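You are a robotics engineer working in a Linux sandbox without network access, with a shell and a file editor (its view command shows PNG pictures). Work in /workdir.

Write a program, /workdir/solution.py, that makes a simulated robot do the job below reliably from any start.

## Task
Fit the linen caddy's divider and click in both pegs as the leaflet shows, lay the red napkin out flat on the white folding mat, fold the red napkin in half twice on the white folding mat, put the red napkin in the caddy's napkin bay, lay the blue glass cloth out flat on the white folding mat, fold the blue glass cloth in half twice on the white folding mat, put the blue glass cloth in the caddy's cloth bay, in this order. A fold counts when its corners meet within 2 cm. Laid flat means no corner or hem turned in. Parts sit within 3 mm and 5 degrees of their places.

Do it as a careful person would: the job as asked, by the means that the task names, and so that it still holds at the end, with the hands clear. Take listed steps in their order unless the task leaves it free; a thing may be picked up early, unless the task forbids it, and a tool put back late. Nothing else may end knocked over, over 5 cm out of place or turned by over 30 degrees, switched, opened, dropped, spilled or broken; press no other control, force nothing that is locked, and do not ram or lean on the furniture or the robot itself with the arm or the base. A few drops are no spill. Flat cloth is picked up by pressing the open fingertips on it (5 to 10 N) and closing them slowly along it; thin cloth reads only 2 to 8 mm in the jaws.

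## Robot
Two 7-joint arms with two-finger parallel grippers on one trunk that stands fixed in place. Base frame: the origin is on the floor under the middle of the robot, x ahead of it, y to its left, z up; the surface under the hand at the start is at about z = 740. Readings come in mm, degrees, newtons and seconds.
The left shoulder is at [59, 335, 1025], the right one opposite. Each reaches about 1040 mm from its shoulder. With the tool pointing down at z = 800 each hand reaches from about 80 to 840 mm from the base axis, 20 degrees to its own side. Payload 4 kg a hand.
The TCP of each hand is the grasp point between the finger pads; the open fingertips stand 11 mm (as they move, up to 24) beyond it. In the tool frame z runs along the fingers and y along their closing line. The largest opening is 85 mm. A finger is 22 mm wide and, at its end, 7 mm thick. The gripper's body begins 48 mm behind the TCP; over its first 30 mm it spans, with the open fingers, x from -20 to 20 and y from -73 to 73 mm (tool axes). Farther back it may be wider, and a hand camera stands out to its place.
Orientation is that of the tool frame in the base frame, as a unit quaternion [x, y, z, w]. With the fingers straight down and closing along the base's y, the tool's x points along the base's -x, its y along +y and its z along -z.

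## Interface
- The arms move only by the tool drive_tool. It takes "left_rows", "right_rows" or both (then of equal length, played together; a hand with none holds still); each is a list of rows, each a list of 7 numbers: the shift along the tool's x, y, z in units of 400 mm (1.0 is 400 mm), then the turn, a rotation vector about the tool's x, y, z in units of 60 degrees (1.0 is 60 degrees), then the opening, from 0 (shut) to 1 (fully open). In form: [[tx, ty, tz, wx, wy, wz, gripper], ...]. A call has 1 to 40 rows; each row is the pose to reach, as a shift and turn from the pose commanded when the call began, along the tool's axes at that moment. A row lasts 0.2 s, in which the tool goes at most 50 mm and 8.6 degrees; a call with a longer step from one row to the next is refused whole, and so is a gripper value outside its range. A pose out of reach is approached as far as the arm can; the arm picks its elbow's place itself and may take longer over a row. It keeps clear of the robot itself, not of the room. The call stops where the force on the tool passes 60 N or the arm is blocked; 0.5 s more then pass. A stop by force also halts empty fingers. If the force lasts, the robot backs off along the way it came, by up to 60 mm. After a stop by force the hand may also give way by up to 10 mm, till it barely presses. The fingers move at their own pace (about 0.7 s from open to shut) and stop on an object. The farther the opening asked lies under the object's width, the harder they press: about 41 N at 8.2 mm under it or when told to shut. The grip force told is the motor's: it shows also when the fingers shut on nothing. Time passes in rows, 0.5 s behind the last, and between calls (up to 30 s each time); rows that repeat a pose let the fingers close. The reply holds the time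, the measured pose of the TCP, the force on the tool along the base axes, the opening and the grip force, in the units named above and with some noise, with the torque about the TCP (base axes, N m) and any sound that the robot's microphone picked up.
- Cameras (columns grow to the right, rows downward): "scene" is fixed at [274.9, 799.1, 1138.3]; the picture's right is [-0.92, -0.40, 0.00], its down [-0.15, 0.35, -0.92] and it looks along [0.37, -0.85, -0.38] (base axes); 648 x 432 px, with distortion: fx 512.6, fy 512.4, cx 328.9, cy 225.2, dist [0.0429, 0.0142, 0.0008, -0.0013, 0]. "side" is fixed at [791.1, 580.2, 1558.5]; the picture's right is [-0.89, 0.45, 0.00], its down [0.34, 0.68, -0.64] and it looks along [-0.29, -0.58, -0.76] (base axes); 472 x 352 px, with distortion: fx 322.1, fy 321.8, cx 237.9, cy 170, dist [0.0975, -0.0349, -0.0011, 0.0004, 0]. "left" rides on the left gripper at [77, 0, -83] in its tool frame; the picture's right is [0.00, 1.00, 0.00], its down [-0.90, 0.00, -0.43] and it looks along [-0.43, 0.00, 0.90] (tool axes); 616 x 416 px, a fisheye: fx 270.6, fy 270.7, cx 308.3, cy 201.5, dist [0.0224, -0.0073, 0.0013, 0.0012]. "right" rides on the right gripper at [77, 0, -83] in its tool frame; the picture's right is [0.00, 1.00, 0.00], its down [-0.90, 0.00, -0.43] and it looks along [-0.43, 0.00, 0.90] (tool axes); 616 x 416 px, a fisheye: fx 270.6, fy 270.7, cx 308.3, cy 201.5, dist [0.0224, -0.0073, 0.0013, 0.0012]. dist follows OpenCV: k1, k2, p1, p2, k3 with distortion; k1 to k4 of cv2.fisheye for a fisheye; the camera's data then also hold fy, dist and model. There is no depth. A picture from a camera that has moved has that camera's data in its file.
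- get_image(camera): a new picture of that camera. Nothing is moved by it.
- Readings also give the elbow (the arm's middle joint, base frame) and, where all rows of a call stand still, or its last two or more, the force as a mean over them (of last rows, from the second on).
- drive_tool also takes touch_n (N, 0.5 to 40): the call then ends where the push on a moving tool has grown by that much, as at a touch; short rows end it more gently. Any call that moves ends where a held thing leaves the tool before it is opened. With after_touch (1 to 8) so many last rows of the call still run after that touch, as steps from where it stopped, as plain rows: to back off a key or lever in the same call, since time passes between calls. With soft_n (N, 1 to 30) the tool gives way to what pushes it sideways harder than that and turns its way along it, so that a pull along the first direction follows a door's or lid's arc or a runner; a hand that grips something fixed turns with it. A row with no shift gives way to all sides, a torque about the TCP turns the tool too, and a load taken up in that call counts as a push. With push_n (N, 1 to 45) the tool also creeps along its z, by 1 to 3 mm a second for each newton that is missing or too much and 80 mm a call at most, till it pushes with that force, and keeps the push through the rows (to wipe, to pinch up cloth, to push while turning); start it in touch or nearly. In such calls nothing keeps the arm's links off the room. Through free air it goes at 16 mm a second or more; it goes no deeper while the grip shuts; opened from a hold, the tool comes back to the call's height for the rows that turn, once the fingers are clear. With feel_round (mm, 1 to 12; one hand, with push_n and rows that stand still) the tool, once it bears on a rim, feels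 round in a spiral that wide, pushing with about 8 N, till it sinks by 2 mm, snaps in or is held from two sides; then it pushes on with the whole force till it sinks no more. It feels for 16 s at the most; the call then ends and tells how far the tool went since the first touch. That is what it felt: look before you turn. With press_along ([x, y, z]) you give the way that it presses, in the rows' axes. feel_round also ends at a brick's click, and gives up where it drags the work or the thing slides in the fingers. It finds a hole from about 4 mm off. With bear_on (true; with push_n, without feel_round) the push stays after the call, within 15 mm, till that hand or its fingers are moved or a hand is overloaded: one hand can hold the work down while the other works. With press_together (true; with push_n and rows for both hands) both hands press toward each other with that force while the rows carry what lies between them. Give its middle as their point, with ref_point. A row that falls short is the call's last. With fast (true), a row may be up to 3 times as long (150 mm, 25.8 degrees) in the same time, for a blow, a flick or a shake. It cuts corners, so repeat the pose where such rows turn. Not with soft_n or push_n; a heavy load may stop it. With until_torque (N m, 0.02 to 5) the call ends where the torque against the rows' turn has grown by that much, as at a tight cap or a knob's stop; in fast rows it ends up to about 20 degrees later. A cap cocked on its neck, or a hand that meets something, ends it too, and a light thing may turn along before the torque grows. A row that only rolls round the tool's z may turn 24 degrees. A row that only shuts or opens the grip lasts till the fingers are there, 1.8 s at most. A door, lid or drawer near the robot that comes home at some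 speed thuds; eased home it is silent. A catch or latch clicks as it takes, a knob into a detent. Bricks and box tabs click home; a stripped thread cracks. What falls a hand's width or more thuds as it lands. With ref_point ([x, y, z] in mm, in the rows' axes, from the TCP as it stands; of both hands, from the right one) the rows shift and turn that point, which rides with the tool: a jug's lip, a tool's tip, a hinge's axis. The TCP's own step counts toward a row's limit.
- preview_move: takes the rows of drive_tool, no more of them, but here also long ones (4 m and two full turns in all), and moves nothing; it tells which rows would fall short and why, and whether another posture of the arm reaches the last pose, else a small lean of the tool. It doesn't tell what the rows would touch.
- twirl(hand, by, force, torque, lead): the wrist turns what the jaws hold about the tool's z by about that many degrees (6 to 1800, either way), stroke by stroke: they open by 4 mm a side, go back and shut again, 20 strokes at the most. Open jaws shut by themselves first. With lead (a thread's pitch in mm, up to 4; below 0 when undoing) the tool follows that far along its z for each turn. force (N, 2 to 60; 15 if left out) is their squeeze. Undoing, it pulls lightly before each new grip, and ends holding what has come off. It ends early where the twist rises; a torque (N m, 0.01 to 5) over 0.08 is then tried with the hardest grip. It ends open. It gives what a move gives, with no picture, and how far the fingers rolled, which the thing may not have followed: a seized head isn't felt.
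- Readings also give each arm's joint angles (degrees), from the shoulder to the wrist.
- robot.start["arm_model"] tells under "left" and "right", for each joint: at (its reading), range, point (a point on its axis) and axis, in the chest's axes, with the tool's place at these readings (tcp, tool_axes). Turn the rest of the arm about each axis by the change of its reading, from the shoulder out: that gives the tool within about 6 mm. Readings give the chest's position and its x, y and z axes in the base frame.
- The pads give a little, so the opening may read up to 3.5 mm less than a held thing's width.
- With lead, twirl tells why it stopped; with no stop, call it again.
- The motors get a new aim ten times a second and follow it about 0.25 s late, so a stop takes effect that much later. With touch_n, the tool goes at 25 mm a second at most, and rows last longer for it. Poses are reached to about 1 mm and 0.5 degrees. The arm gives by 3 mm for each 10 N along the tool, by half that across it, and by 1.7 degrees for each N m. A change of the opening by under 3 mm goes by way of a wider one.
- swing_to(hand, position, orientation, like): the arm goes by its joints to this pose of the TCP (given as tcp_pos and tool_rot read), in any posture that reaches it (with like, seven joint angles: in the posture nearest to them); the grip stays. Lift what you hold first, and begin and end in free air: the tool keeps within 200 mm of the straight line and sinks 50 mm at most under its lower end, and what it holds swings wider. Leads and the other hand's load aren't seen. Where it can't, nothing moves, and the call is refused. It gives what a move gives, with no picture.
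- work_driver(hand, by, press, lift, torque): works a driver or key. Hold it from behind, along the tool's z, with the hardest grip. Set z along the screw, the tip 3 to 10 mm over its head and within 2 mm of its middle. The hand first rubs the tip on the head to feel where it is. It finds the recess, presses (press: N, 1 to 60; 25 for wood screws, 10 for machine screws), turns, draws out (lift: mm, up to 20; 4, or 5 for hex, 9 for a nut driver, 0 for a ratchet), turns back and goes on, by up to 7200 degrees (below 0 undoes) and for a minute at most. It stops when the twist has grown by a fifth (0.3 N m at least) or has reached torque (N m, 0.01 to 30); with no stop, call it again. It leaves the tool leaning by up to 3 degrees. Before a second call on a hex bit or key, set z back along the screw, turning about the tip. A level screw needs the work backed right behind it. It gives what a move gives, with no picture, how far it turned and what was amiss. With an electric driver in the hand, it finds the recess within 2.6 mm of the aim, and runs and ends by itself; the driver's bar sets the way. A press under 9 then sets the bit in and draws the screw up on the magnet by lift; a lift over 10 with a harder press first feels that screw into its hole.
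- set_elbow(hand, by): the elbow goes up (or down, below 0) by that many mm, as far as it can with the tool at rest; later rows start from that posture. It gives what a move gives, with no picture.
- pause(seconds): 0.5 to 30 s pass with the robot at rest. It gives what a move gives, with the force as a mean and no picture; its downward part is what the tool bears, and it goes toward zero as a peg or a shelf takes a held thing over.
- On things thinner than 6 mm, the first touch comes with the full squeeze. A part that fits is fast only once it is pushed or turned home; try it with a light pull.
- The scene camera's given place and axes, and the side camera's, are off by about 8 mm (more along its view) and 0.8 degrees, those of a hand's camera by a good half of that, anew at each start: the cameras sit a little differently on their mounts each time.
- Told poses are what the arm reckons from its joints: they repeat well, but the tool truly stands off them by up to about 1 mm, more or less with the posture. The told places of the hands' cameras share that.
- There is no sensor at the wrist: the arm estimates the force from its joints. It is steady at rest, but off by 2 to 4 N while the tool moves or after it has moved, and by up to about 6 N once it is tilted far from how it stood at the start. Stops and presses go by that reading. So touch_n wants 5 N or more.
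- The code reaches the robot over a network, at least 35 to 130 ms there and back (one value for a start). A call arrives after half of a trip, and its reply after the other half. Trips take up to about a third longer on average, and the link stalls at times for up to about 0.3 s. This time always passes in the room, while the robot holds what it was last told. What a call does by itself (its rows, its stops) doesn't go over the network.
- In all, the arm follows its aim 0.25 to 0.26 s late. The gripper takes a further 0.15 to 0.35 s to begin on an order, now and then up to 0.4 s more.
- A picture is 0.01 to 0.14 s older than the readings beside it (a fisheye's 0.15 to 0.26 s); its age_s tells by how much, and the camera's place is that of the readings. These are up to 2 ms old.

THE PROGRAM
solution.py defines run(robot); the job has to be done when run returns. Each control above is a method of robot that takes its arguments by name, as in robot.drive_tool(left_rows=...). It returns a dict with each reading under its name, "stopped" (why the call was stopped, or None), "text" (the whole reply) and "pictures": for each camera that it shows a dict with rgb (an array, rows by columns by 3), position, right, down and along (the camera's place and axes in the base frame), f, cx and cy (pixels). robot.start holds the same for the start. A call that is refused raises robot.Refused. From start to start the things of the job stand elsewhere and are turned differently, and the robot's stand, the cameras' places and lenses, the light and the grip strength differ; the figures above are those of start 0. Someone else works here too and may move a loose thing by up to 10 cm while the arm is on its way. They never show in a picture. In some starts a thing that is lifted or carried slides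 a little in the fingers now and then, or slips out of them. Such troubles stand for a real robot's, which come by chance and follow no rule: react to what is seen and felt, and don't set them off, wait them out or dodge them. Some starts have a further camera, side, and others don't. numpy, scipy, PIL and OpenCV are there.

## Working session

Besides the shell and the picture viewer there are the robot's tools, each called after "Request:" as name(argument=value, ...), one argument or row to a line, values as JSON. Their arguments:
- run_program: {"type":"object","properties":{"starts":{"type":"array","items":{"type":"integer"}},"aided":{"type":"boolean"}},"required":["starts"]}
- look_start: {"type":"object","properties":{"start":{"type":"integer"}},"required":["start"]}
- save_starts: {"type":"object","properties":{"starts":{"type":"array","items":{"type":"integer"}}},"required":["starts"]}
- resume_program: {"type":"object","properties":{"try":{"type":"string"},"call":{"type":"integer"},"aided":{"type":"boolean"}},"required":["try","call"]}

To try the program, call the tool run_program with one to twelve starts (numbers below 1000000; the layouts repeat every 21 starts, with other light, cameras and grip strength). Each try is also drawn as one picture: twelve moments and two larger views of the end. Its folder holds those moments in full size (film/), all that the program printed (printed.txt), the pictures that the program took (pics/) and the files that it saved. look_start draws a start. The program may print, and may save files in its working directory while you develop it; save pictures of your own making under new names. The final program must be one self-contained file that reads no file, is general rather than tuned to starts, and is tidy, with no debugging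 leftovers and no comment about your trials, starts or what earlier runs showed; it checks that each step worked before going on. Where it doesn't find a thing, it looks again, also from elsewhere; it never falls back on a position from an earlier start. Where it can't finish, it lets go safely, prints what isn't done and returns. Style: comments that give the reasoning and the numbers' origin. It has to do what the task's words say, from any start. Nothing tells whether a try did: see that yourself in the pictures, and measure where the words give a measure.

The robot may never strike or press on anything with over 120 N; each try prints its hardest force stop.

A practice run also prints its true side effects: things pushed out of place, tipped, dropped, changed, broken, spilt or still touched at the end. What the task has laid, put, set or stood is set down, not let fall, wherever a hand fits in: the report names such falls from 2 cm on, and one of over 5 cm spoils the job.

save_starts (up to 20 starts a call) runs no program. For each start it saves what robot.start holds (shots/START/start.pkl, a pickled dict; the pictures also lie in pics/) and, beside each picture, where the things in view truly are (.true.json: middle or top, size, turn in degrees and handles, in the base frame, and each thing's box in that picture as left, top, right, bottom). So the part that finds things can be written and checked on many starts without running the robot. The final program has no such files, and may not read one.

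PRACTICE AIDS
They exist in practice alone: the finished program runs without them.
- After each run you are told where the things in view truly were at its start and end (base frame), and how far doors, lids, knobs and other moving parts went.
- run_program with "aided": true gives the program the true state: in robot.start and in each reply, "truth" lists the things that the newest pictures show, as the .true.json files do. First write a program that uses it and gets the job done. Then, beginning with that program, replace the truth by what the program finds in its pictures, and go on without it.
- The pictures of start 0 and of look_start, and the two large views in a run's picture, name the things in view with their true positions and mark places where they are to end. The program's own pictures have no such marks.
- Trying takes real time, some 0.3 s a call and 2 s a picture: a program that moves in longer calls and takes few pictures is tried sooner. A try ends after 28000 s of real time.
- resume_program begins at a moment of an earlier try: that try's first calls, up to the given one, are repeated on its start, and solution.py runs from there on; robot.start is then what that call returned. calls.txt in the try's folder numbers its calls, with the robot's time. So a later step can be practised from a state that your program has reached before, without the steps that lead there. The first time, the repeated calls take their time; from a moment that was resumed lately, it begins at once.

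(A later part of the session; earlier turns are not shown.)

```bash
cd /workdir; cat src/80_cloth.py src/88_stow.py
```

```text
# ---------------------------------------------------------------- laying flat

def lifting_course(bench, grips, hand):
    """From two pinches straight up, then round and over until the cloth hangs across the mat."""
    tips = {h: anchor(grip) - 4 * grip.inward for h, grip in grips.items()}
    line, middle, grip = tips['left'] - tips['right'], (tips['left'] + tips['right']) / 2, grips[hand]
    swing, square = wrap(bearing(bench.mat_axes[:, 1]) - bearing(line)), unit(np.cross(line, UP))
    # The closing line turns the short way until it is square to the line between the hands.
    ahead, first = 1 if square @ grip.inward > 0 else -1, pinch_station(bench, grip)
    return [first._replace(way=ahead * first.way, pitch=ahead * first.pitch),
            Station([at(tips[hand], MAT_TOP + 90)], ahead * grip.inward, 0, 0.19)] + [
        Station([at(middle + moved * (bench.mat - middle) + SIDE[hand] * turn(UP, swung * swing) @ line / 2, MAT_TOP + rise)],
                turn(UP, swung * swing) @ square, 0, 0.1, 0, 28 * SIDE[hand])
        for moved, swung, rise in ((0.3, 0, 200), (0.7, 0.2, 290), (1, 0.6, 320), (1, 1, 320))]


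def laying_course(bench, hand, span, hang, ahead, aside, beyond, splay=45):
    """Lay the hanging cloth down away from the robot, dragging it, until the hands are `ahead` of the mat's middle.

    With `beyond` its hem is first let down past the table's edge, 197 mm before the mat's middle.
    Drawn up over that edge and over the mat's, the trailing tips can't get under the cloth."""
    x, side = bench.mat_axes[:, 0], SIDE[hand]
    if beyond:
        path = (-185, hang + 32), (-222, hang + 15), (-222, hang - 50), (-150, hang - 70), (ahead - 160, 140), (ahead - 85, 60)
    else:
        path = (ahead - hang - 40, hang + 30), (ahead - hang - 22, hang - 5), (ahead - hang + 45, hang - 50), (ahead - 110, 100)
    y = aside + side * span / 2
    # A corner is let go along its diagonal and well pitched, else its tip keeps standing up.
    return [Station([bench.on_mat(along, y, MAT_TOP + rise)], x, 12, 0.1, 0, 28 * side) for along, rise in path] + [
        Station([bench.on_mat(ahead - 45, y, MAT_TOP + 30)], turn(UP, 0.67 * splay * side) @ x, 20, 0.2),
        release_station(bench.on_mat(ahead, y, MAT_TOP + 4), turn(UP, splay * side) @ x, 20, wipe=10)]


def turns_over(grips):
    """Whether the side that is now on top will lie underneath."""
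    line = grips['left'].edge - grips['right'].edge
    return sum(np.cross(grip.inward, line)[2] for grip in grips.values()) > 0


def pair_plans(bench, grips):
    """The ways to share two grips between the hands, as (cost, grips, poses)."""
    for one, other in (grips, grips[::-1]):
        line, taken = one.edge - other.edge, {'left': one, 'right': other}
        # The arms don't cross: the left hand is the left one, or at the cloth's left side the far one.
        if unit(line) @ bench.mat_axes[:, 1] > (-0.4 if unit(line) @ bench.mat_axes[:, 0] > 0 else 0.35):
            cost, poses = plan(bench, {h: lifting_course(bench, taken, h) + laying_course(
                bench, h, min(length(line) + 10, 285), 280, 135, 0, False) for h in HANDS})
            yield cost, taken, poses


def stretch(bench, longest):
    """Move the hands apart until the cloth between them is taut. Returns their span."""
    bot, across, zero = bench.bot, bench.mat_axes[:, 1], None
    while True:
        span = length(bot.tips('left') - bot.tips('right')) + 10
        bot.go({h: [(bot.place(h) + SIDE[h] * 5 * across, None, None)] for h in HANDS})
        pull = (bot.force('right') - bot.force('left')) @ across / 2
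        # The force reading shifts by a few newtons whenever the arms start to move, so the first step sets its zero.
        zero = pull if zero is None else zero
        print(' %.0f:%.1f' % (span, pull - zero), end='')  #DEV
        if span > longest or not all(bot.holding(h) for h in HANDS):
            bot.go({h: [(bot.place(h) - SIDE[h] * max(span / 2 - 85, 0) * across, None, None)] for h in HANDS})
            raise Setback('the cloth slid from the fingers')
        if pull - zero > 3:
            return span - 1.2 * (pull - zero) - 2


def spread(bench, grips, poses, size, odds):
    """Lift the cloth by two pinches, pull it taut between them and lay it out on the mat."""
    bot, x = bench.bot, bench.mat_axes[:, 0]
    pinch(bench, grips, poses)
    # A clean tip reads 2.4 mm at the most and takes 6 mm from the span; a kinked one takes more.
    held = sum(np.interp(bot.opening(h), (2.2, 3), (6, 16)) for h in HANDS)
    odds = {h: odds[h] if bot.opening(h) < 4.5 else min(odds[h], 0.5) for h in HANDS}
    bot.go({h: poses[h][1:6] for h in HANDS}, step=45, rest=1)
    bot.raise_elbows(HANDS)
    span = stretch(bench, length(size) + 10)
    cloth_probe(bench, 'hanging span %.0f' % span)  #DEV
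    misses = np.abs(span + held - size)
    # The cloth is laid toward the mat's right edge, which leaves the fingers room beside the caddy.
    if misses.min() < 28:
        hang = size[1 - misses.argmin()] - held / 2
        ahead, aside = (hang - held / 2) / 2, (span + held) / 2 - 160
    elif span > size.max():
        hang, ahead, aside = 230, 90, 125 - span / 2
    else:
        # The hem below the likelier corner comes to lie near the mat's middle.
        hang, ahead, aside = size.max(), 130, min((odds['right'] - odds['left']) * span / 3, 115 - span / 2)
    for beyond, splay in itertools.product((True, False)[int(misses.min() >= 28):], (45, 0)):
        courses = {h: laying_course(bench, h, span, hang, ahead, aside, beyond, splay) for h in HANDS}
        cost, poses = plan(bench, courses, {h: (facing_of(bot.axes(h), x),) for h in HANDS}, {h: 0 for h in HANDS})
        print('  lay: held %.0f' % held, misses, 'beyond', beyond, 'cost %.0f' % cost, 'flip', turns_over(grips))  #DEV
        if cost < 300 and bot.reaches(poses):
            break
    else:
        raise Setback('the arms would not reach')
    bot.go({h: poses[h][:1 + beyond] for h in HANDS}, step=35, rest=3)
    bot.go({h: poses[h][1 + beyond:] for h in HANDS}, step=30)
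    heads = [(bot.tips(h), 0.95 if misses.min() < 12 else odds[h]) for h in HANDS]
    cloth_probe(bench, 'down ' + in_jaws(bench, HANDS))  #DEV
    release(bench, {h: course[-1].way for h, course in courses.items()}, wipe=10)
    return heads, x


def corner_odds(outline, trail):
    """The outline's vertices with the chance that each is a corner of the cloth.

    A crease meets a hem at 90 degrees or more, so a sharper vertex is a corner unless a pinch made
    it. What trails last behind the hands hung lowest, and that is always a corner."""
    vertices, odds = outline.vertices(), []
    for vertex in vertices:
        chance = np.interp(vertex.angle, (95, 115, 150), (0.8, 0.3, 0.05))
        if trail is not None:
            heads, way = trail
            if vertex.point @ way < (outline.rim @ way).min() + 12:
                chance = max(chance, np.interp(vertex.angle, (110, 150), (0.95, 0.5)))
            for head, was in heads:
                if length((vertex.point - head)[:2]) < 45:
                    chance = was * np.interp(vertex.angle, (115, 150), (1, 0.5))
        odds.append(chance)
    return vertices, odds


def promising_pairs(outline, size, trail):
    """Pairs of vertices for the two hands, as (promise, vertices, their odds of being corners)."""
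    pairs = []
    for (a, p), (b, q) in itertools.combinations(zip(*corner_odds(outline, trail)), 2):
        apart = length(a.point - b.point)
        if apart < 105:
            continue
        match = np.interp(min(np.abs(apart + 4 - size)), (14, 35), (1, 0))
        straight = min(outline.waviness(a.index, b.index), outline.waviness(b.index, a.index)) < 16
        # Two neighbouring corners end the search. A corner and a point of its hem bring a neighbour to light.
        neighbours = 0 if apart > size.max() + 20 else 0.35 + 0.4 * match + 0.25 * match * straight
        ending = max(p * q, 0.5 * match * max(p, q)) * neighbours
        opening = max(p, q) * (0.2 + 0.2 * straight + 0.1 * min(apart / 200, 1)) * (apart < size.max() + 20)
        # Taking the same two points again would change little.
        again = trail is not None and all(any(length((v.point - head)[:2]) < 50 for head, _ in trail[0]) for v in (a, b))
        pairs.append(((ending + (1 - ending) * opening) * (0.25 if again else 1), (a, b), (p, q)))
    return pairs


def vertex_grip(bench, vertex, chance, veer):
    """A fold springs out of the narrow pinch that suits a corner."""
    width = np.interp(chance, (0.5, 0.8, 0.9), (52, 42, P['tipW']))
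    return edge_grip(bench, vertex.point, turn(UP, veer) @ vertex.inward, width, 9, width * np.radians(3))


def drag_by_an_edge(bench, outline, trail, missed):
    """Drag the cloth over the mat by its likeliest corner."""
    options = []
    for vertex, chance in zip(*corner_odds(outline, trail)):
        for hand, veer in itertools.product(HANDS, (0, -30, 30)):
            grip = vertex_grip(bench, vertex, chance, veer)
            cost, poses = plan(bench, {hand: [pinch_station(bench, grip)]})
            cost += 0.1 * abs(veer) + 25 * (hand == 'left') + 40 * (1 - chance)
            options.append((cost + 30 * sum(length(vertex.point - point) < 25 for point in missed), {hand: grip}, poses, chance))
    _, grips, poses, chance = first_in_reach(bench, options)
    mark(bench, 'drag', list(grips.values()), [chance])  #DEV
    missed += [grip.edge for grip in grips.values()]
    pinch(bench, grips, poses)
    head, way = drag(bench, *grips)
    return [(head, chance)], way


def sides(outline, corners):
    """Like promising_pairs(), for a cloth that lies nearly flat."""
    vertices = []
    for corner in corners:
        inward = unit(corners.mean(0) - corner)
        near = outline.rim[length(np.cross(outline.rim - corner, inward)) < 11]
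        vertices.append(Vertex(0, corner + ((near - corner) @ inward).min() * inward, inward, 90))
    return [(0.9, (vertices[k - 1], vertices[k]), (0.95, 0.95)) for k in range(4)]


def spread_once(bench, outline, size, pairs, trail, missed):
    """The most promising move that the arms can make. Returns where the hands let go, and their way.

    `missed` lists the points where a move has failed since the cloth last changed."""
    best = -np.inf, None
    pairs = [(promise * 0.6 ** sum(length(v.point - point) < 25 for v in pair for point in missed), pair, odds)
             for promise, pair, odds in pairs if length((outline.middle - bench.mat)[:2]) < 200]
    for promise, pair, odds in sorted(pairs, key=lambda pair: -pair[0])[:6]:
        for veers in [(0, 0)] + list(itertools.product((25, -25), repeat=2)):
            if promise - 0.1 * any(veers) <= max(best[0], 0.12):
                break
            grips = [vertex_grip(bench, *choice) for choice in zip(pair, odds, veers)]
            for cost, taken, poses in pair_plans(bench, grips):
                # A pinch turns a tip under. Only if the cloth is turned over does it come to the top, to be smoothed out.
                merit = promise * (1 if turns_over(taken) else 1 - 0.4 * promise ** 2) - 0.1 * any(veers) - max(cost - 45, 0) / 200
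                if cost < 130 and merit > best[0]:
                    best = merit, (taken, poses, size, dict(zip(HANDS, odds if taken['left'] is grips[0] else odds[::-1])))
                    best_cost = cost  #DEV
    if best[1] is None:
        return drag_by_an_edge(bench, outline, trail, missed)
    mark(bench, 'pair %.2f cost %.0f' % (best[0], best_cost), list(best[1][0].values()), list(best[1][3].values()))  #DEV
    missed += [grip.edge for grip in best[1][0].values()]
    # How the cloth is laid down is settled once it hangs.
    if not hover(bench, best[1][0], {h: poses[:6] for h, poses in best[1][1].items()}):
        raise Setback('the arms would not reach')
    return spread(bench, *best[1])


def flatness(outline, size):
    """None unless the cloth lies open; else its corners, how far short of each it ends, and whether its hems lie well."""
    if outline.area < 0.85 * size.prod():
        return None
    corners, gaps = outline.corners()
    ends = [outline.nearest(corner) for corner in corners]
    waves = max(outline.waviness(ends[k - 1], ends[k]) for k in range(4))
    sides = length(corners - np.roll(corners, 1, 0))
    short = min((np.tile(wanted, 2) - sides for wanted in (size, size[::-1])), key=lambda short: np.abs(short).sum()).max()
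    print('  flat? gaps', gaps, 'waves %.0f short %.0f area %.2f' % (waves, short, outline.area / size.prod()))  #DEV
    if gaps.max() > 45 or waves > 35 or short > 45:
        return None
    # A hem that is turned in takes 20 mm or more from the outline, and a blunt corner some of that too.
    return corners, gaps, max(waves - 4, short) < 16 + max(gaps.max() - 10, 0) and outline.area > 0.955 * size.prod()


def square_up(bench, colour, corners):
    """The two nudges that do most to draw a flat cloth into a rectangle on the mat; none if it is one."""
    local = ((corners - bench.mat) @ bench.mat_axes)[:, :2]
    quarters = np.sign(local - local.mean(0))
    half = min((TAUT_SIDES[colour][::order] / 2 for order in (1, -1)), key=lambda half: np.abs(local - local.mean(0) - quarters * half).sum())
    # Around the cloth, 17 mm of mat are wanted for the outer finger of a pinch.
    play = np.maximum(MAT_HALF - half - 17, 0) + 2
    shifts = np.c_[np.clip(local.mean(0), -play, play) + quarters * half - local, np.zeros(4)] @ bench.mat_axes.T
    print('  square_up', shifts[:, :2].round().astype(int).tolist())  #DEV
    if length(shifts).max() < 9:
        return []
    # Limp cloth follows a pull, whereas a push only wrinkles it.
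    outward = unit(corners - corners.mean(0))
    need = 0.5 * length(shifts) + (shifts * outward).sum(1)
    return [(at(corners[k] - 45 * outward[k], MAT_TOP), shifts[k]) for k in np.argsort(-need)[:2]]


def lay_flat(bench, colour, around):
    """Returns the flat cloth's outline."""
    size, trail, missed, smoothed, squared = CLOTH_SIDES[colour], None, [], 0, 0
    for _ in range(ROUNDS):
        outline = see_cloth(bench, colour, around)
        around = outline.middle
        corners, gaps, even = flatness(outline, size) or (None, None, False)
        defects(bench, corners, gaps)  #DEV
        if bench.bot.state['time_s'] > P['until'] + (corners is not None) * 80: break  #DEV
        try:
            if corners is not None:
                # A tip that is turned in falls 12 mm or more short of its corner, one that stands up about 9.
                blunt = gaps > (4, 8, 11)[min(smoothed, 2)]
                pulls = square_up(bench, colour, corners)
                on_mat = np.all(np.abs((corners - bench.mat) @ bench.mat_axes)[:, :2] < MAT_HALF + 3)
                if blunt.any() and smoothed < 3 and (on_mat or squared >= 2):
                    outward = unit(corners - corners.mean(0))
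                    smooth(bench, [(corners[k] - max(62, 2 * gaps[k] + 10) * outward[k], outward[k]) for k in np.flatnonzero(blunt)])
                    smoothed += 1
                    continue
                # A cloth that covers too little has a hem or a pleat turned in, which no nudge draws out.
                if pulls and squared < 3 + 2 * (not on_mat) and (smoothed < 3 or not blunt.any()) and outline.area > 0.93 * size.prod():
                    nudge(bench, pulls, bench.mat_axes[:, 0], 8.5)
                    squared += 1
                    continue
                if even and on_mat and gaps.max() < 11:
                    return outline
            pairs = promising_pairs(outline, size, trail) if corners is None else sides(outline, corners)
            trail = spread_once(bench, outline, size, pairs, trail, missed)
            around, missed, smoothed, squared = bench.mat, [], 0, 0
        except Setback as trouble:
            print('Laying out the %s cloth: %s.' % (colour, trouble))
            if any(bench.bot.tips(h)[2] > CADDY_RIM + 30 and bench.bot.asked[h] == 0 for h in HANDS):
                trail, missed, around = None, [], bench.mat
            smoothed, squared = smoothed + 1, squared + 1
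            put_down(bench)
    raise Setback("the %s cloth won't lie flat" % colour)


# ---------------------------------------------------------------- into the bay

HEM = 21.0  # so much of a pinched crease stands upright in the jaws


def crease_grip(bench, outline, ways):
    """A wide pinch on the last crease, which holds all four layers."""
    ends = [corner_of(outline, (-ways[0], sign * ways[1])) for sign in (1, -1)]
    along = unit(ends[1] - ends[0])
    point, inward = 0.55 * ends[0] + 0.45 * ends[1], np.cross(UP, along) * np.sign(np.cross(UP, along) @ ways[0])
    offsets = outline.rim - point
    # The outer finger has to clear whatever sticks out most across its width.
    near = (np.abs(offsets @ along) < 12) & (length(offsets) < 40)
    return edge_grip(bench, point + min(offsets[near] @ inward, default=0) * inward, inward, 50, 7, 5)._replace(care=0.05)


def stowing_course(bench, colour, grip, hang, aside):
    """Lift the folded cloth by its last crease, and draw it over the bay's near wall so that it trails flat.

    `hang` is its length below the fingertips."""
    caddy, start = bench.caddy, at(anchor(grip), MAT_TOP)
    # Stations are told along the pinch's inward way, which points back from the way that the cloth goes.
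    swing, bay = wrap(bearing(-caddy.y) - bearing(grip.inward)), caddy.bay(colour) + aside * caddy.x
    above = bay - 150 * caddy.y + (hang + 30) * UP
    lifted = start + 45 * grip.inward + (hang + 30) * UP
    course = [pinch_station(bench, grip), Station([start + 12 * grip.inward + 70 * UP], grip.inward, -20, 0.29)]
    course += [Station([lifted + share * (above - lifted)], turn(UP, share * swing) @ grip.inward, -15, 0.29) for share in (0, 0.33, 0.67, 1)]
    # The crease stands 21 mm tall in the jaws, and it should fall 10 mm short of the far wall.
    end = BAY_HALF - 10 - HEM - 3
    return course + [Station([bay + along * caddy.y + rise * UP], -caddy.y, -pitch, 0.6, opening)
                     for along, rise, pitch, opening in ((-110, hang + 8, 15, 0), (-40, hang - 15, 15, 0), (10, 65, 15, 0), (end, 35, 8, 0), (end, 13, 8, 16))]


def stow(bench, colour, outline, ways):
    """Put the folded cloth in its bay. Returns the ways of its open corner there."""
    bot, caddy = bench.bot, bench.caddy
    grip, depth = crease_grip(bench, outline, ways), np.ptp(outline.rim @ ways[0])
    side = caddy.x * np.sign(np.cross(ways[0], ways[1])[2])
    aside = (grip.edge - outline.middle) @ ways[1] * (side @ caddy.x)
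    options = []
    for hand in HANDS:
        cost, poses = plan(bench, {hand: stowing_course(bench, colour, grip, depth - 20, aside)})
        options.append((cost, {hand: grip}, poses))
    print('  stow options', [round(o[0]) for o in options], 'aside %.0f' % aside)  #DEV
    _, grips, poses = first_in_reach(bench, options)
    mark(bench, 'stow', [grip], [grip.sweep])  #DEV
    hand, = grips
    pinch(bench, grips, poses, 8)
    bot.go({hand: poses[hand][1:6]}, step=28, rest=4)
    stack(bench, 'hanging')  #DEV
    bot.go({hand: poses[hand][6:]}, step=20, rest=2)
    stack(bench, 'down')  #DEV
    bot.drive({hand: [(bot.place(hand) - back * bot.axes(hand)[:, 2], bot.axes(hand), 16) for back in (0, 0.3, 0, 0.3, 4, 12, 24, 40, 70)]})
    return -caddy.y, side
```

```bash
cd /workdir; cat src/20_motion.py src/50_bench.py
```

```text
# ---------------------------------------------------------------- arms

TIP = 23.5  # the fingertips' distance beyond the TCP at openings up to 40 mm
CAMERA = np.array([77.0, 0.0, -83.0])  # a hand camera's place in its tool frame


def finger_reach(opening):
    """The same at any opening: each finger swings on a 57 mm link, which leaves 11 mm when wide open."""
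    return TIP - 56.7 + np.sqrt(57 ** 2 - (opening / 2 - 6) ** 2)


class Setback(Exception):
    """A step went wrong; the hands let go, and it is tried again from a new look."""


class Unreached(Setback):
    """An arm can't go the way that was asked."""


def clearance(place, axes, opening, obstacles):
    """The least distance from the hand to obstacles, given as (one end, other end, radius, top)."""
    gap = opening / 2
    sections = [(11, gap, TIP), (11, gap + 7, TIP), (11, gap + 8, 10), (12, gap + 9, 2), (12, gap + 10, -5), (16, gap + 18, -12),
                (18, gap + 22, -20), (19, gap + 27, -33), (20, gap + 32, -48), (20, 0, -48), (38, 45, -78), (38, 0, -78)]
    points = np.array([(a * x, b * y, z) for x, y, z in sections for a in (-1, 1) for b in (-1, 1)]
                      + [CAMERA + (x, y, z) for x in (-14, 14) for y in (-20, 20) for z in (-14, 14)])
    points = points @ np.swapaxes(axes, -1, -2) + place[..., None, :]
    least = np.full(place.shape[:-1], np.inf)
    for one, other, radius, top in obstacles:
        line, offsets = (other - one)[:2], (points - one)[..., :2]
        share = np.clip(offsets @ line / (line @ line + 1e-9), 0, 1)
        beside = length(offsets - share[..., None] * line) - radius
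        least = np.minimum(least, np.maximum(beside, points[..., 2] - top).min(-1))
    return least


class ArmModel:
    """The joint chain of robot.start['arm_model'], used to judge reach and to name postures."""

    def __init__(self, model, chest, chest_axes):
        axes = np.array(chest_axes, float).T
        self.points = np.array(model['point']) @ axes.T + chest
        self.axes = unit(np.array(model['axis']) @ axes.T)
        self.rest = np.array(model['at'], float)
        self.limits = np.array(model['range'], float)
        self.tcp = axes @ model['tcp'] + chest
        self.tool = axes @ np.array(model['tool_axes']).T
        self.shoulder = at(self.points[0], self.points[1][2])
        self.upper = np.linalg.norm(self.points[3] - self.points[1])
        self.fore = np.linalg.norm(self.points[5] - self.points[3])
        self.hand = np.linalg.norm(self.tcp - self.points[5])

    def forward(self, angles):
        """Tool place, tool axes and Jacobian (mm and radians) at these joint angles."""
        rot, shift, points, axes = np.eye(3), np.zeros(3), [], []
        steps = Rotation.from_rotvec(self.axes * np.radians(angles - self.rest)[:, None]).as_matrix()
        for point, axis, step in zip(self.points, self.axes, steps):
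            points.append(rot @ point + shift)
            axes.append(rot @ axis)
            shift = shift + rot @ (point - step @ point)
            rot = rot @ step
        tcp = rot @ self.tcp + shift
        return tcp, rot @ self.tool, np.r_[np.cross(axes, tcp - np.array(points)).T, np.array(axes).T]

    def posture(self, place, axes):
        """Elbow-up joint angles for a pose: the posture with the most room to every joint limit."""
        way = bearing(place - self.hand * axes[:, 2] - self.shoulder)
        angles = np.array([way * self.axes[0][2], 40.0, 0.0, 80.0, 0.0, 50.0, 0.0])
        weight = np.array([1, 1, 1, 300, 300, 300.0])
        for _ in range(60):
            tcp, rot, jacobian = self.forward(angles)
            miss = np.r_[place - tcp, Rotation.from_matrix(axes @ rot.T).as_rotvec()] * weight
            if np.linalg.norm(miss) < 0.5:
                break
            jacobian = jacobian * weight[:, None]
            jacobian[:, 2] = 0  # the upper arm doesn't roll, which keeps the elbow on top
            step = np.degrees(jacobian.T @ np.linalg.solve(jacobian @ jacobian.T + 400 * np.eye(6), miss))
            angles = np.clip(angles + step * min(1, 25 / np.abs(step).max()), *self.limits.T)
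        return angles

    def elbow(self, wrist):
        """Where the elbow is when it stays on top."""
        span, line = length(wrist - self.shoulder)[..., None], unit(wrist - self.shoulder)
        along = np.clip((self.upper ** 2 - self.fore ** 2 + span ** 2) / (2 * span), -self.upper, self.upper)
        return self.shoulder + along * line + np.sqrt(self.upper ** 2 - along ** 2) * unit(UP - line[..., 2:] * line)

    def wrist(self, place, axes):
        """The wrist's place and the angles of its three joints, the first of them without its sign."""
        wrist = place - self.hand * axes[..., 2]
        forearm = wrist - self.elbow(wrist)
        hinge = np.cross(axes[..., 2], forearm)
        return (wrist, angle(hinge, np.cross(wrist - self.shoulder, UP)), angle(forearm, axes[..., 2]),
                np.degrees(np.arctan2((hinge * axes[..., 0]).sum(-1), (hinge * axes[..., 1]).sum(-1))))

    def slack(self, place, axes):
        """How comfortably poses are reached, in mm (a degree counts as 3 mm); below 0 they aren't."""
        wrist, twist, bend, roll = self.wrist(place, axes)
        span, trunk = length(wrist - self.shoulder), np.hypot(wrist[..., 0], np.maximum(wrist[..., 2] - self.shoulder[2], 0))
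        ahead = ((self.elbow(wrist) - self.shoulder) * unit((wrist - self.shoulder) * [1, 1, 0])).sum(-1)
        # The elbow's limit of 145 degrees leaves a span of 245 mm, an upright upper arm and a straight
        # wrist are singular, and the two roll joints end at 175 degrees.
        return np.minimum.reduce([self.upper + self.fore - 10 - span, span - 265, trunk - 200, ahead - 50, 3 * (112 - bend),
                                  3 * (bend - 20), 3 * (160 - np.abs(roll)), 3 * (120 - twist)])

    def balls(self, place, axes):
        """The arm at a pose as balls (x, y, z, radius): fingers, knuckles, camera, hand and links."""
        hand = np.array([(0, 20, 10, 14), (0, -20, 10, 14), (0, 32, -35, 22), (0, -32, -35, 22), (*CAMERA, 25)]
                        + [(0, 0, -z, 45) for z in range(100, 311, 70)], float)
        hand[:, :3] = hand[:, :3] @ axes.T + place
        elbow = self.elbow(hand[-1, :3])
        links = np.r_[np.linspace(hand[-1, :3], elbow, 6), np.linspace(elbow, self.shoulder, 7)]
        return np.r_[hand, np.insert(links, 3, 48, axis=1)]

    def outward(self, place):
        return unit(at(np.asarray(place) - self.shoulder, 0))

    def unwound(self, yaw, place):
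        """A yaw as the last joint has to reach it: its dead zone is with the camera toward the shoulder."""
        way = bearing(self.outward(place))
        return way + wrap(yaw - way)

    def eased(self, points, axes, ahead=0.0):
        """These axes, leaned as little as it takes to bring the spot `ahead` of the TCP to all of the points."""
        leans = np.arange(-48, 49, 4.0)
        turned = turn(np.cross(self.outward(points[-1]), UP), leans) @ axes
        slack = np.min([self.slack(point - ahead * turned[..., 2], turned) for point in points], 0)
        return turned[np.argmax(np.minimum(slack, 5) - 0.2 * np.abs(leans))]

    def easy(self, point, yaw, ahead=0.0, liked=0.0):
        """The pose nearest to upright that brings the spot `ahead` of the TCP to a point with room to spare."""
        def pose(lean):
            axes = leaning(yaw, lean * self.outward(point))
            return point - ahead * axes[:, 2], axes
        return pose(max(np.arange(-45, 66, 3.0), key=lambda a: min(self.slack(*pose(a)), 25) - 0.1 * abs(a - liked)))


class Robot:
    """The robot's controls in terms of poses in the base frame; openings are in mm."""

    FULL = 85.0

    def __init__(self, robot):
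        self.api = robot
        self.state = dict(robot.start)
        chest = np.array(self.state['chest position'], float)
        self.arm = {h: ArmModel(self.state['arm_model'][h], chest, self.state['chest axes']) for h in HANDS}
        self.asked = {h: min(self.FULL, self.opening(h)) for h in HANDS}
        self.empty = {h: 0.0 for h in HANDS}  # what the jaws read when shut on nothing
        self.snaps = 0  # how many the microphone has picked up

    def place(self, hand):
        return np.array(self.state[hand + '_tcp_pos'], float)

    def axes(self, hand):
        return Rotation.from_quat(self.state[hand + '_tool_rot']).as_matrix()

    def opening(self, hand):
        return float(self.state[hand + '_opening'])

    def force(self, hand):
        return np.array(self.state[hand + '_contact_force'], float)

    def tips(self, hand):
        return self.place(hand) + TIP * self.axes(hand)[:, 2]

    def holding(self, hand, least=0.45):
        """Cloth that is about to slide out adds 0.7 mm to what empty jaws read, a whole layer 1.5 mm."""
        return self.asked[hand] == 0 and self.opening(hand) > self.empty[hand] + least

    def gap(self, left, right):
        """The room between the two arms at these poses."""
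        a, b = self.arm['left'].balls(*left[:2]), self.arm['right'].balls(*right[:2])
        return (length(a[:, None, :3] - b[:, :3]) - a[:, 3:] - b[:, 3]).min()

    def note(self, reply):
        self.state.update(reply)
        self.snaps += 'snap' in str(reply.get('heard'))
        return reply

    def pause(self, seconds):
        return self.note(self.api.pause(seconds=seconds))

    def raise_elbows(self, hands):
        """Turns of the tool swing the elbow out, and then the wrist runs into its limits. True if one had to rise."""
        sunk = {h: self.arm[h].elbow(self.place(h) - self.arm[h].hand * self.axes(h)[:, 2])[2] - self.state[h + '_elbow'][2] for h in hands}
        for hand in hands:
            if sunk[hand] > 20:
                t0 = self.state['time_s']  #DEV
                self.note(self.api.set_elbow(hand=hand, by=float(sunk[hand])))
                print('   elbow', hand, round(sunk[hand]), 'dt %.1f' % (self.state['time_s'] - t0), np.round(self.state[hand + '_joint angles']).astype(int).tolist())  #DEV
        return max(sunk.values()) > 20

    def picture(self, camera):
        return self.note(self.api.get_image(camera=camera))['pictures'][camera]

    def rows(self, paths):
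        """drive_tool's rows for lists of (place, axes, opening), for one hand or both together."""
        rows = {}
        for hand, path in paths.items():
            place, axes = self.place(hand), self.axes(hand)
            rows[hand + '_rows'] = [[*(axes.T @ (p - place) / 400).tolist(),
                                     *(np.degrees(Rotation.from_matrix(axes.T @ r).as_rotvec()) / 60).tolist(),
                                     float(np.clip((width or 0) / self.FULL, 0, 1))] for p, r, width in path]
        return rows

    def reaches(self, paths):
        """Whether the robot itself finds that these poses can be passed in turn."""
        reply = self.api.preview_move(**self.rows(paths))
        if 'every row is in reach' not in reply['text']: print('  PREVIEW', reply['text'][:260].replace('\n', ' | '))  #DEV
        return 'every row is in reach' in reply['text']

    def drive(self, paths, **options):
        reply = self.note(self.api.drive_tool(**self.rows(paths), **options))
        self.asked.update({hand: path[-1][2] for hand, path in paths.items()})
        reply['short'] = any('out of reach' in key for key in reply)
        if reply['short']: print('SHORT', [(k, v) for k, v in reply.items() if 'out of reach' in k], {h[0]: np.round(reply[h + '_joint angles']).astype(int).tolist() for h in paths})  #DEV
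        return reply

    @staticmethod
    def between(start, goal, count, arm=None):
        """Rows from one pose to the next. The yaw goes the short way, or as the last joint of `arm` allows."""
        (yaw0, lean0), (yaw1, lean1) = yaw_and_lean(start[1]), yaw_and_lean(goal[1])
        if arm is None or abs(wrap(yaw1 - yaw0)) < 30:
            yaw1 = yaw0 + wrap(yaw1 - yaw0)
        else:
            yaw0, yaw1 = arm.unwound(yaw0, start[0]), arm.unwound(yaw1, goal[0])
        return [(start[0] + (goal[0] - start[0]) * s, leaning(yaw0 + (yaw1 - yaw0) * s, lean0 + (lean1 - lean0) * s),
                 goal[2]) for s in np.arange(1, count + 1) / count]

    @staticmethod
    def longest_row(start, rows, step):
        """The longest of these rows as a share of what a row may be (8.6 degrees, less a margin)."""
        return max(max(np.linalg.norm(b[0] - a[0]) / step, np.degrees(Rotation.from_matrix(a[1].T @ b[1]).magnitude()) / 8.2)
                   for a, b in zip([start] + rows, rows))

    def go(self, ways, step=45.0, rest=0, **options):
        """Move through waypoints (place, axes, opening) on straight lines; None keeps a value.

        Two hands pass their waypoints together. `rest` rows stand still at the end."""
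        now = {h: self.pose(h) for h in ways}
        legs = []
        for leg in zip(*ways.values()):
            now = {h: tuple(old if new is None else new for old, new in zip(now[h], point))
                   for h, point in zip(ways, leg)}
            legs.append(now)
        raised = False
        while True:
            now = first = {h: self.pose(h) for h in ways}
            rows = []
            for index, goals in enumerate(legs):
                count = 1
                while True:
                    part = {h: self.between(now[h], goals[h], count) for h in ways}
                    excess = max(self.longest_row(now[h], part[h], step) for h in ways)
                    if excess <= 1:
                        break
                    count = int(np.ceil(count * excess))
                rows += [(index, {h: part[h][k] for h in ways}) for k in range(count)]
                now = goals
            rows += rows[-1:] * rest
            # A call has 40 rows at most, and a turn vector is unique only below 180 degrees.
            count = next((k for k, (_, row) in enumerate(rows[:40]) if any(
                Rotation.from_matrix(first[h][1].T @ row[h][1]).magnitude() > np.radians(170) for h in ways)), 40)
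            held = [h for h in HANDS if self.holding(h)]
            reply = self.drive({h: [row[h] for _, row in rows[:count]] for h in ways}, **options)
            if 'left the tool' in (reply['stopped'] or ''):
                # Cloth that only brushed the fingers ends a call too, so it is the jaws that tell.
                self.drive({h: [self.pose(h)] * 3 for h in held or ways})
                if any(self.asked[h] == 0 and not self.holding(h) for h in held):
                    raise Setback('it slid from the fingers')
                print('  (left the tool, going on)')  #DEV
            elif reply['stopped'] and 'touch_n' not in options:
                raise Setback(reply['stopped'])
            elif reply['short'] and any(length(self.place(h) - legs[-1][h][0]) > 6 for h in ways):
                if raised or not self.raise_elbows(ways):
                    raise Unreached('a pose is out of reach')
                raised = True
            elif count >= len(rows) or reply['stopped'] or reply['short']:
                return reply
            reached = min(range(len(rows[:count])), key=lambda k: sum(
                length(rows[k][1][h][0] - self.place(h)) + 100 * np.linalg.norm(rows[k][1][h][1] - self.axes(h)) for h in ways))
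            legs = legs[rows[min(reached + 1, len(rows) - 1)][0]:]

    def move(self, hand, place=None, axes=None, opening=None, **options):
        place = None if place is None else np.asarray(place, float)
        return self.go({hand: [(place, axes, opening)]}, **options)

    def pose(self, hand):
        return self.place(hand), self.axes(hand), self.asked[hand]

    def route(self, hand, goal, level):
        """Waypoints up to a level, across and down to a goal, leaned as little as the arm's reach demands."""
        arm, start = self.arm[hand], self.pose(hand)
        goal = tuple(old if new is None else new for old, new in zip(start, goal))
        first, last = ((at(place, max(place[2], level)), axes, opening) for place, axes, opening in (start, goal))
        return [(place, arm.eased([place], axes), opening)
                for place, axes, opening in [first] + self.between(first, last, 5, arm)] + [goal]

    def travel(self, goals, rest=0, level=880.0):
        """Take hands to poses (place, axes, opening) over the top of everything on the table."""
        routes = {h: self.route(h, goal, level) for h, goal in goals.items()}
        orders = [[tuple(routes)]] + [[HANDS[:1], HANDS[1:]], [HANDS[1:], HANDS[:1]]] * (len(routes) == 2)

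        def room(order):
            now, least = {h: self.pose(h) for h in HANDS}, 35
            for hands, k in itertools.product(order, range(7)):
                now.update({h: routes[h][k] for h in hands})
                least = min(least, self.gap(now['left'], now['right']))
            return least

        try:
            if any(self.wound(h) for h in routes):
                raise Unreached('an arm is wound up')
            for hands in max(orders, key=room):
                self.go({h: routes[h] for h in hands}, rest=rest)
            return
        except Setback as trouble:
            print('travel:', trouble)  #DEV
            if not isinstance(trouble, Unreached):
                raise
        # The straight way leads past a joint's end or the other arm, so each arm goes by its joints.
        for hand, route in routes.items():
            if self.place(hand)[2] < level:
                self.drive({hand: [(self.place(hand) + rise * UP, *self.pose(hand)[1:]) for rise in (40, 80, 120)]})
        for hand, route in routes.items():
            if not self.swing(hand, at(route[-2][0], max(route[-2][0][2], level + 60)), route[-2][1]):
                raise Setback('the %s arm finds no way' % hand)
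        self.go({h: route[-1:] for h, route in routes.items()}, rest=rest)

    def wound(self, hand):
        """Whether the shoulder or the wrist has flipped over, which leaves their joints little room."""
        return np.abs(self.state[hand + '_joint angles'])[[0, 2, 4]].max() > 125

    def parked(self, hand):
        """A pose out to the hand's own side, clear of everything that the other arm does."""
        side = 1 if hand == 'left' else -1
        return np.array([470.0, side * 530, 960]), tool(side * 20, 10), None

    def viewing(self, hand, target, height, yaws=None, back=0.0):
        """A pose whose camera looks at a target from `height`, from as little behind it as the arm allows."""
        arm = self.arm[hand]
        way = bearing(arm.outward(target))
        options = []
        for yaw in way + np.arange(-90, 91, 30) if yaws is None else yaws:
            for behind in back + np.arange(0, 1.1 * height, 20):
                # At a lean of 17 degrees, straight down lies in the middle of the picture's free part.
                axes = tool(yaw, 17 + np.degrees(np.arctan2(behind, height)))
                place = target + height * UP - behind * heading(yaw) - axes @ CAMERA
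                options.append((min(arm.slack(place, axes), 20) - 0.05 * behind - 0.02 * abs(wrap(yaw - way)), place, axes))
        return (*max(options, key=lambda option: option[0])[1:], None if self.holding(hand) else self.FULL)

    def push(self, hand, force, **options):
        """Push straight down from where the hand is."""
        return self.drive({hand: [self.pose(hand)] * 3}, push_n=force,
                          press_along=(self.axes(hand).T @ -UP).tolist(), **options)

    def swing(self, hand, place, axes):
        """Go by the joints into the elbow-up posture; False if the robot finds no way."""
        try:
            self.note(self.api.swing_to(hand=hand, position=[float(v) for v in place],
                                        orientation=Rotation.from_matrix(axes).as_quat().tolist(),
                                        like=self.arm[hand].posture(np.asarray(place, float), axes).tolist()))
        except self.api.Refused as e:
            print('swing refused', e)  #DEV
            return False
        return True



# ---------------------------------------------------------------- the workplace

class Bench:
    """The robot, its cameras and what is known of the table."""

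    def __init__(self, robot):
        self.bot = Robot(robot)
        self.eyes = Eyes(self.bot)
        self.mat = None  # the middle of its top
        self.mat_axes = None
        self.caddy = None
        self.pegged = []  # the colours of the pegs that are in
        self.holder = []  # as obstacles
        self.overview = []

    def survey(self):
        """Look over the table from three sides with each hand: it shows the things and calibrates the cameras."""
        bot, eyes = self.bot, self.eyes
        posts = {'left': np.array([480.0, 200, 1010]), 'right': np.array([480.0, -230, 1010])}
        for hand in HANDS:
            # The arms may start wound up; a swing brings each into the elbow-up posture.
            if not bot.swing(hand, posts[hand], tool(0, 15)):
                bot.travel({hand: (posts[hand], tool(0, 15), None)})
        bot.go({h: [(None, None, 0)] for h in HANDS}, rest=3)
        bot.empty = {h: bot.opening(h) for h in HANDS}
        print('empty', bot.empty)  #DEV
        for yaw, lean in ((80, 40), (-80, 40), (0, 15)):
            bot.go({h: [(posts[h], tool(yaw, lean), bot.FULL)] for h in HANDS}, rest=2)
            for hand in HANDS:
                eyes.album[hand].append(eyes.noted(hand, bot.picture(hand)))
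        for hand in HANDS:
            eyes.learn_mount(hand, posts[hand])
        taken = eyes.album['left'][-3:] + eyes.album['right'][-3:]
        mat = find_mat([eyes.corrected(cam) for cam in taken[1:4] + taken[5:]])
        if mat is None:
            raise Setback('the mat is not to be seen')
        self.mat, self.mat_axes = mat[:3], turn(UP, mat[3])
        for hand in HANDS:
            eyes.learn_tint(hand, self.mat)
        self.overview = [eyes.corrected(cam) for cam in taken]
        self.caddy = find_caddy(self.overview, self.mat + [0, 200, 0], 450)
        if self.caddy is None:
            self.search_caddy()

    def alone(self, hand):
        """Park the other hand."""
        other = HANDS[hand == 'left']
        if np.linalg.norm(self.bot.place(other) - self.bot.parked(other)[0]) > 20:
            self.bot.travel({other: self.bot.parked(other)})

    def search_caddy(self, hand='left'):
        self.alone(hand)
        for along, aside in ((0, 380), (200, 380), (-120, 380), (0, 200)):
            target = self.mat + [along, aside, 0]
            found = find_caddy([self.eyes.view(hand, target, 330)], target, 350, self.pegged)
            if found:
                self.caddy = found
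                return
        raise Setback("the caddy's sockets are not to be seen")

    def measure_caddy(self, hand='left'):
        """Look straight down on the sockets. Returns the picture."""
        self.alone(hand)
        for _ in range(2):
            target = (self.caddy.socket('red') + self.caddy.socket('blue')) / 2
            cam = self.eyes.view(hand, target, 220, yaws=bearing(self.caddy.x) + np.array([90, -90]), learn=not self.bot.holding(hand))
            found = find_caddy([cam], target, 250, self.pegged)
            if found:
                self.caddy = found
                caddy_probe(self)  #DEV
                return cam
            self.search_caddy(hand)
        raise Setback("the caddy's sockets are not to be seen")

    def obstacles(self):
        return self.caddy.obstacles() + self.holder

    def on_mat(self, x, y, z=MAT_TOP):
        return at(self.mat + self.mat_axes @ [x, y, 0], z)

    def floor(self, point):
        """The height of what a thing at this place lies on."""
        if np.all(np.abs(self.caddy.local(point)[:2]) < [194, 97]):
            return CADDY_FLOOR
        return MAT_TOP if np.all(np.abs((point - self.mat) @ self.mat_axes)[:2] < MAT_HALF) else TABLE
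```

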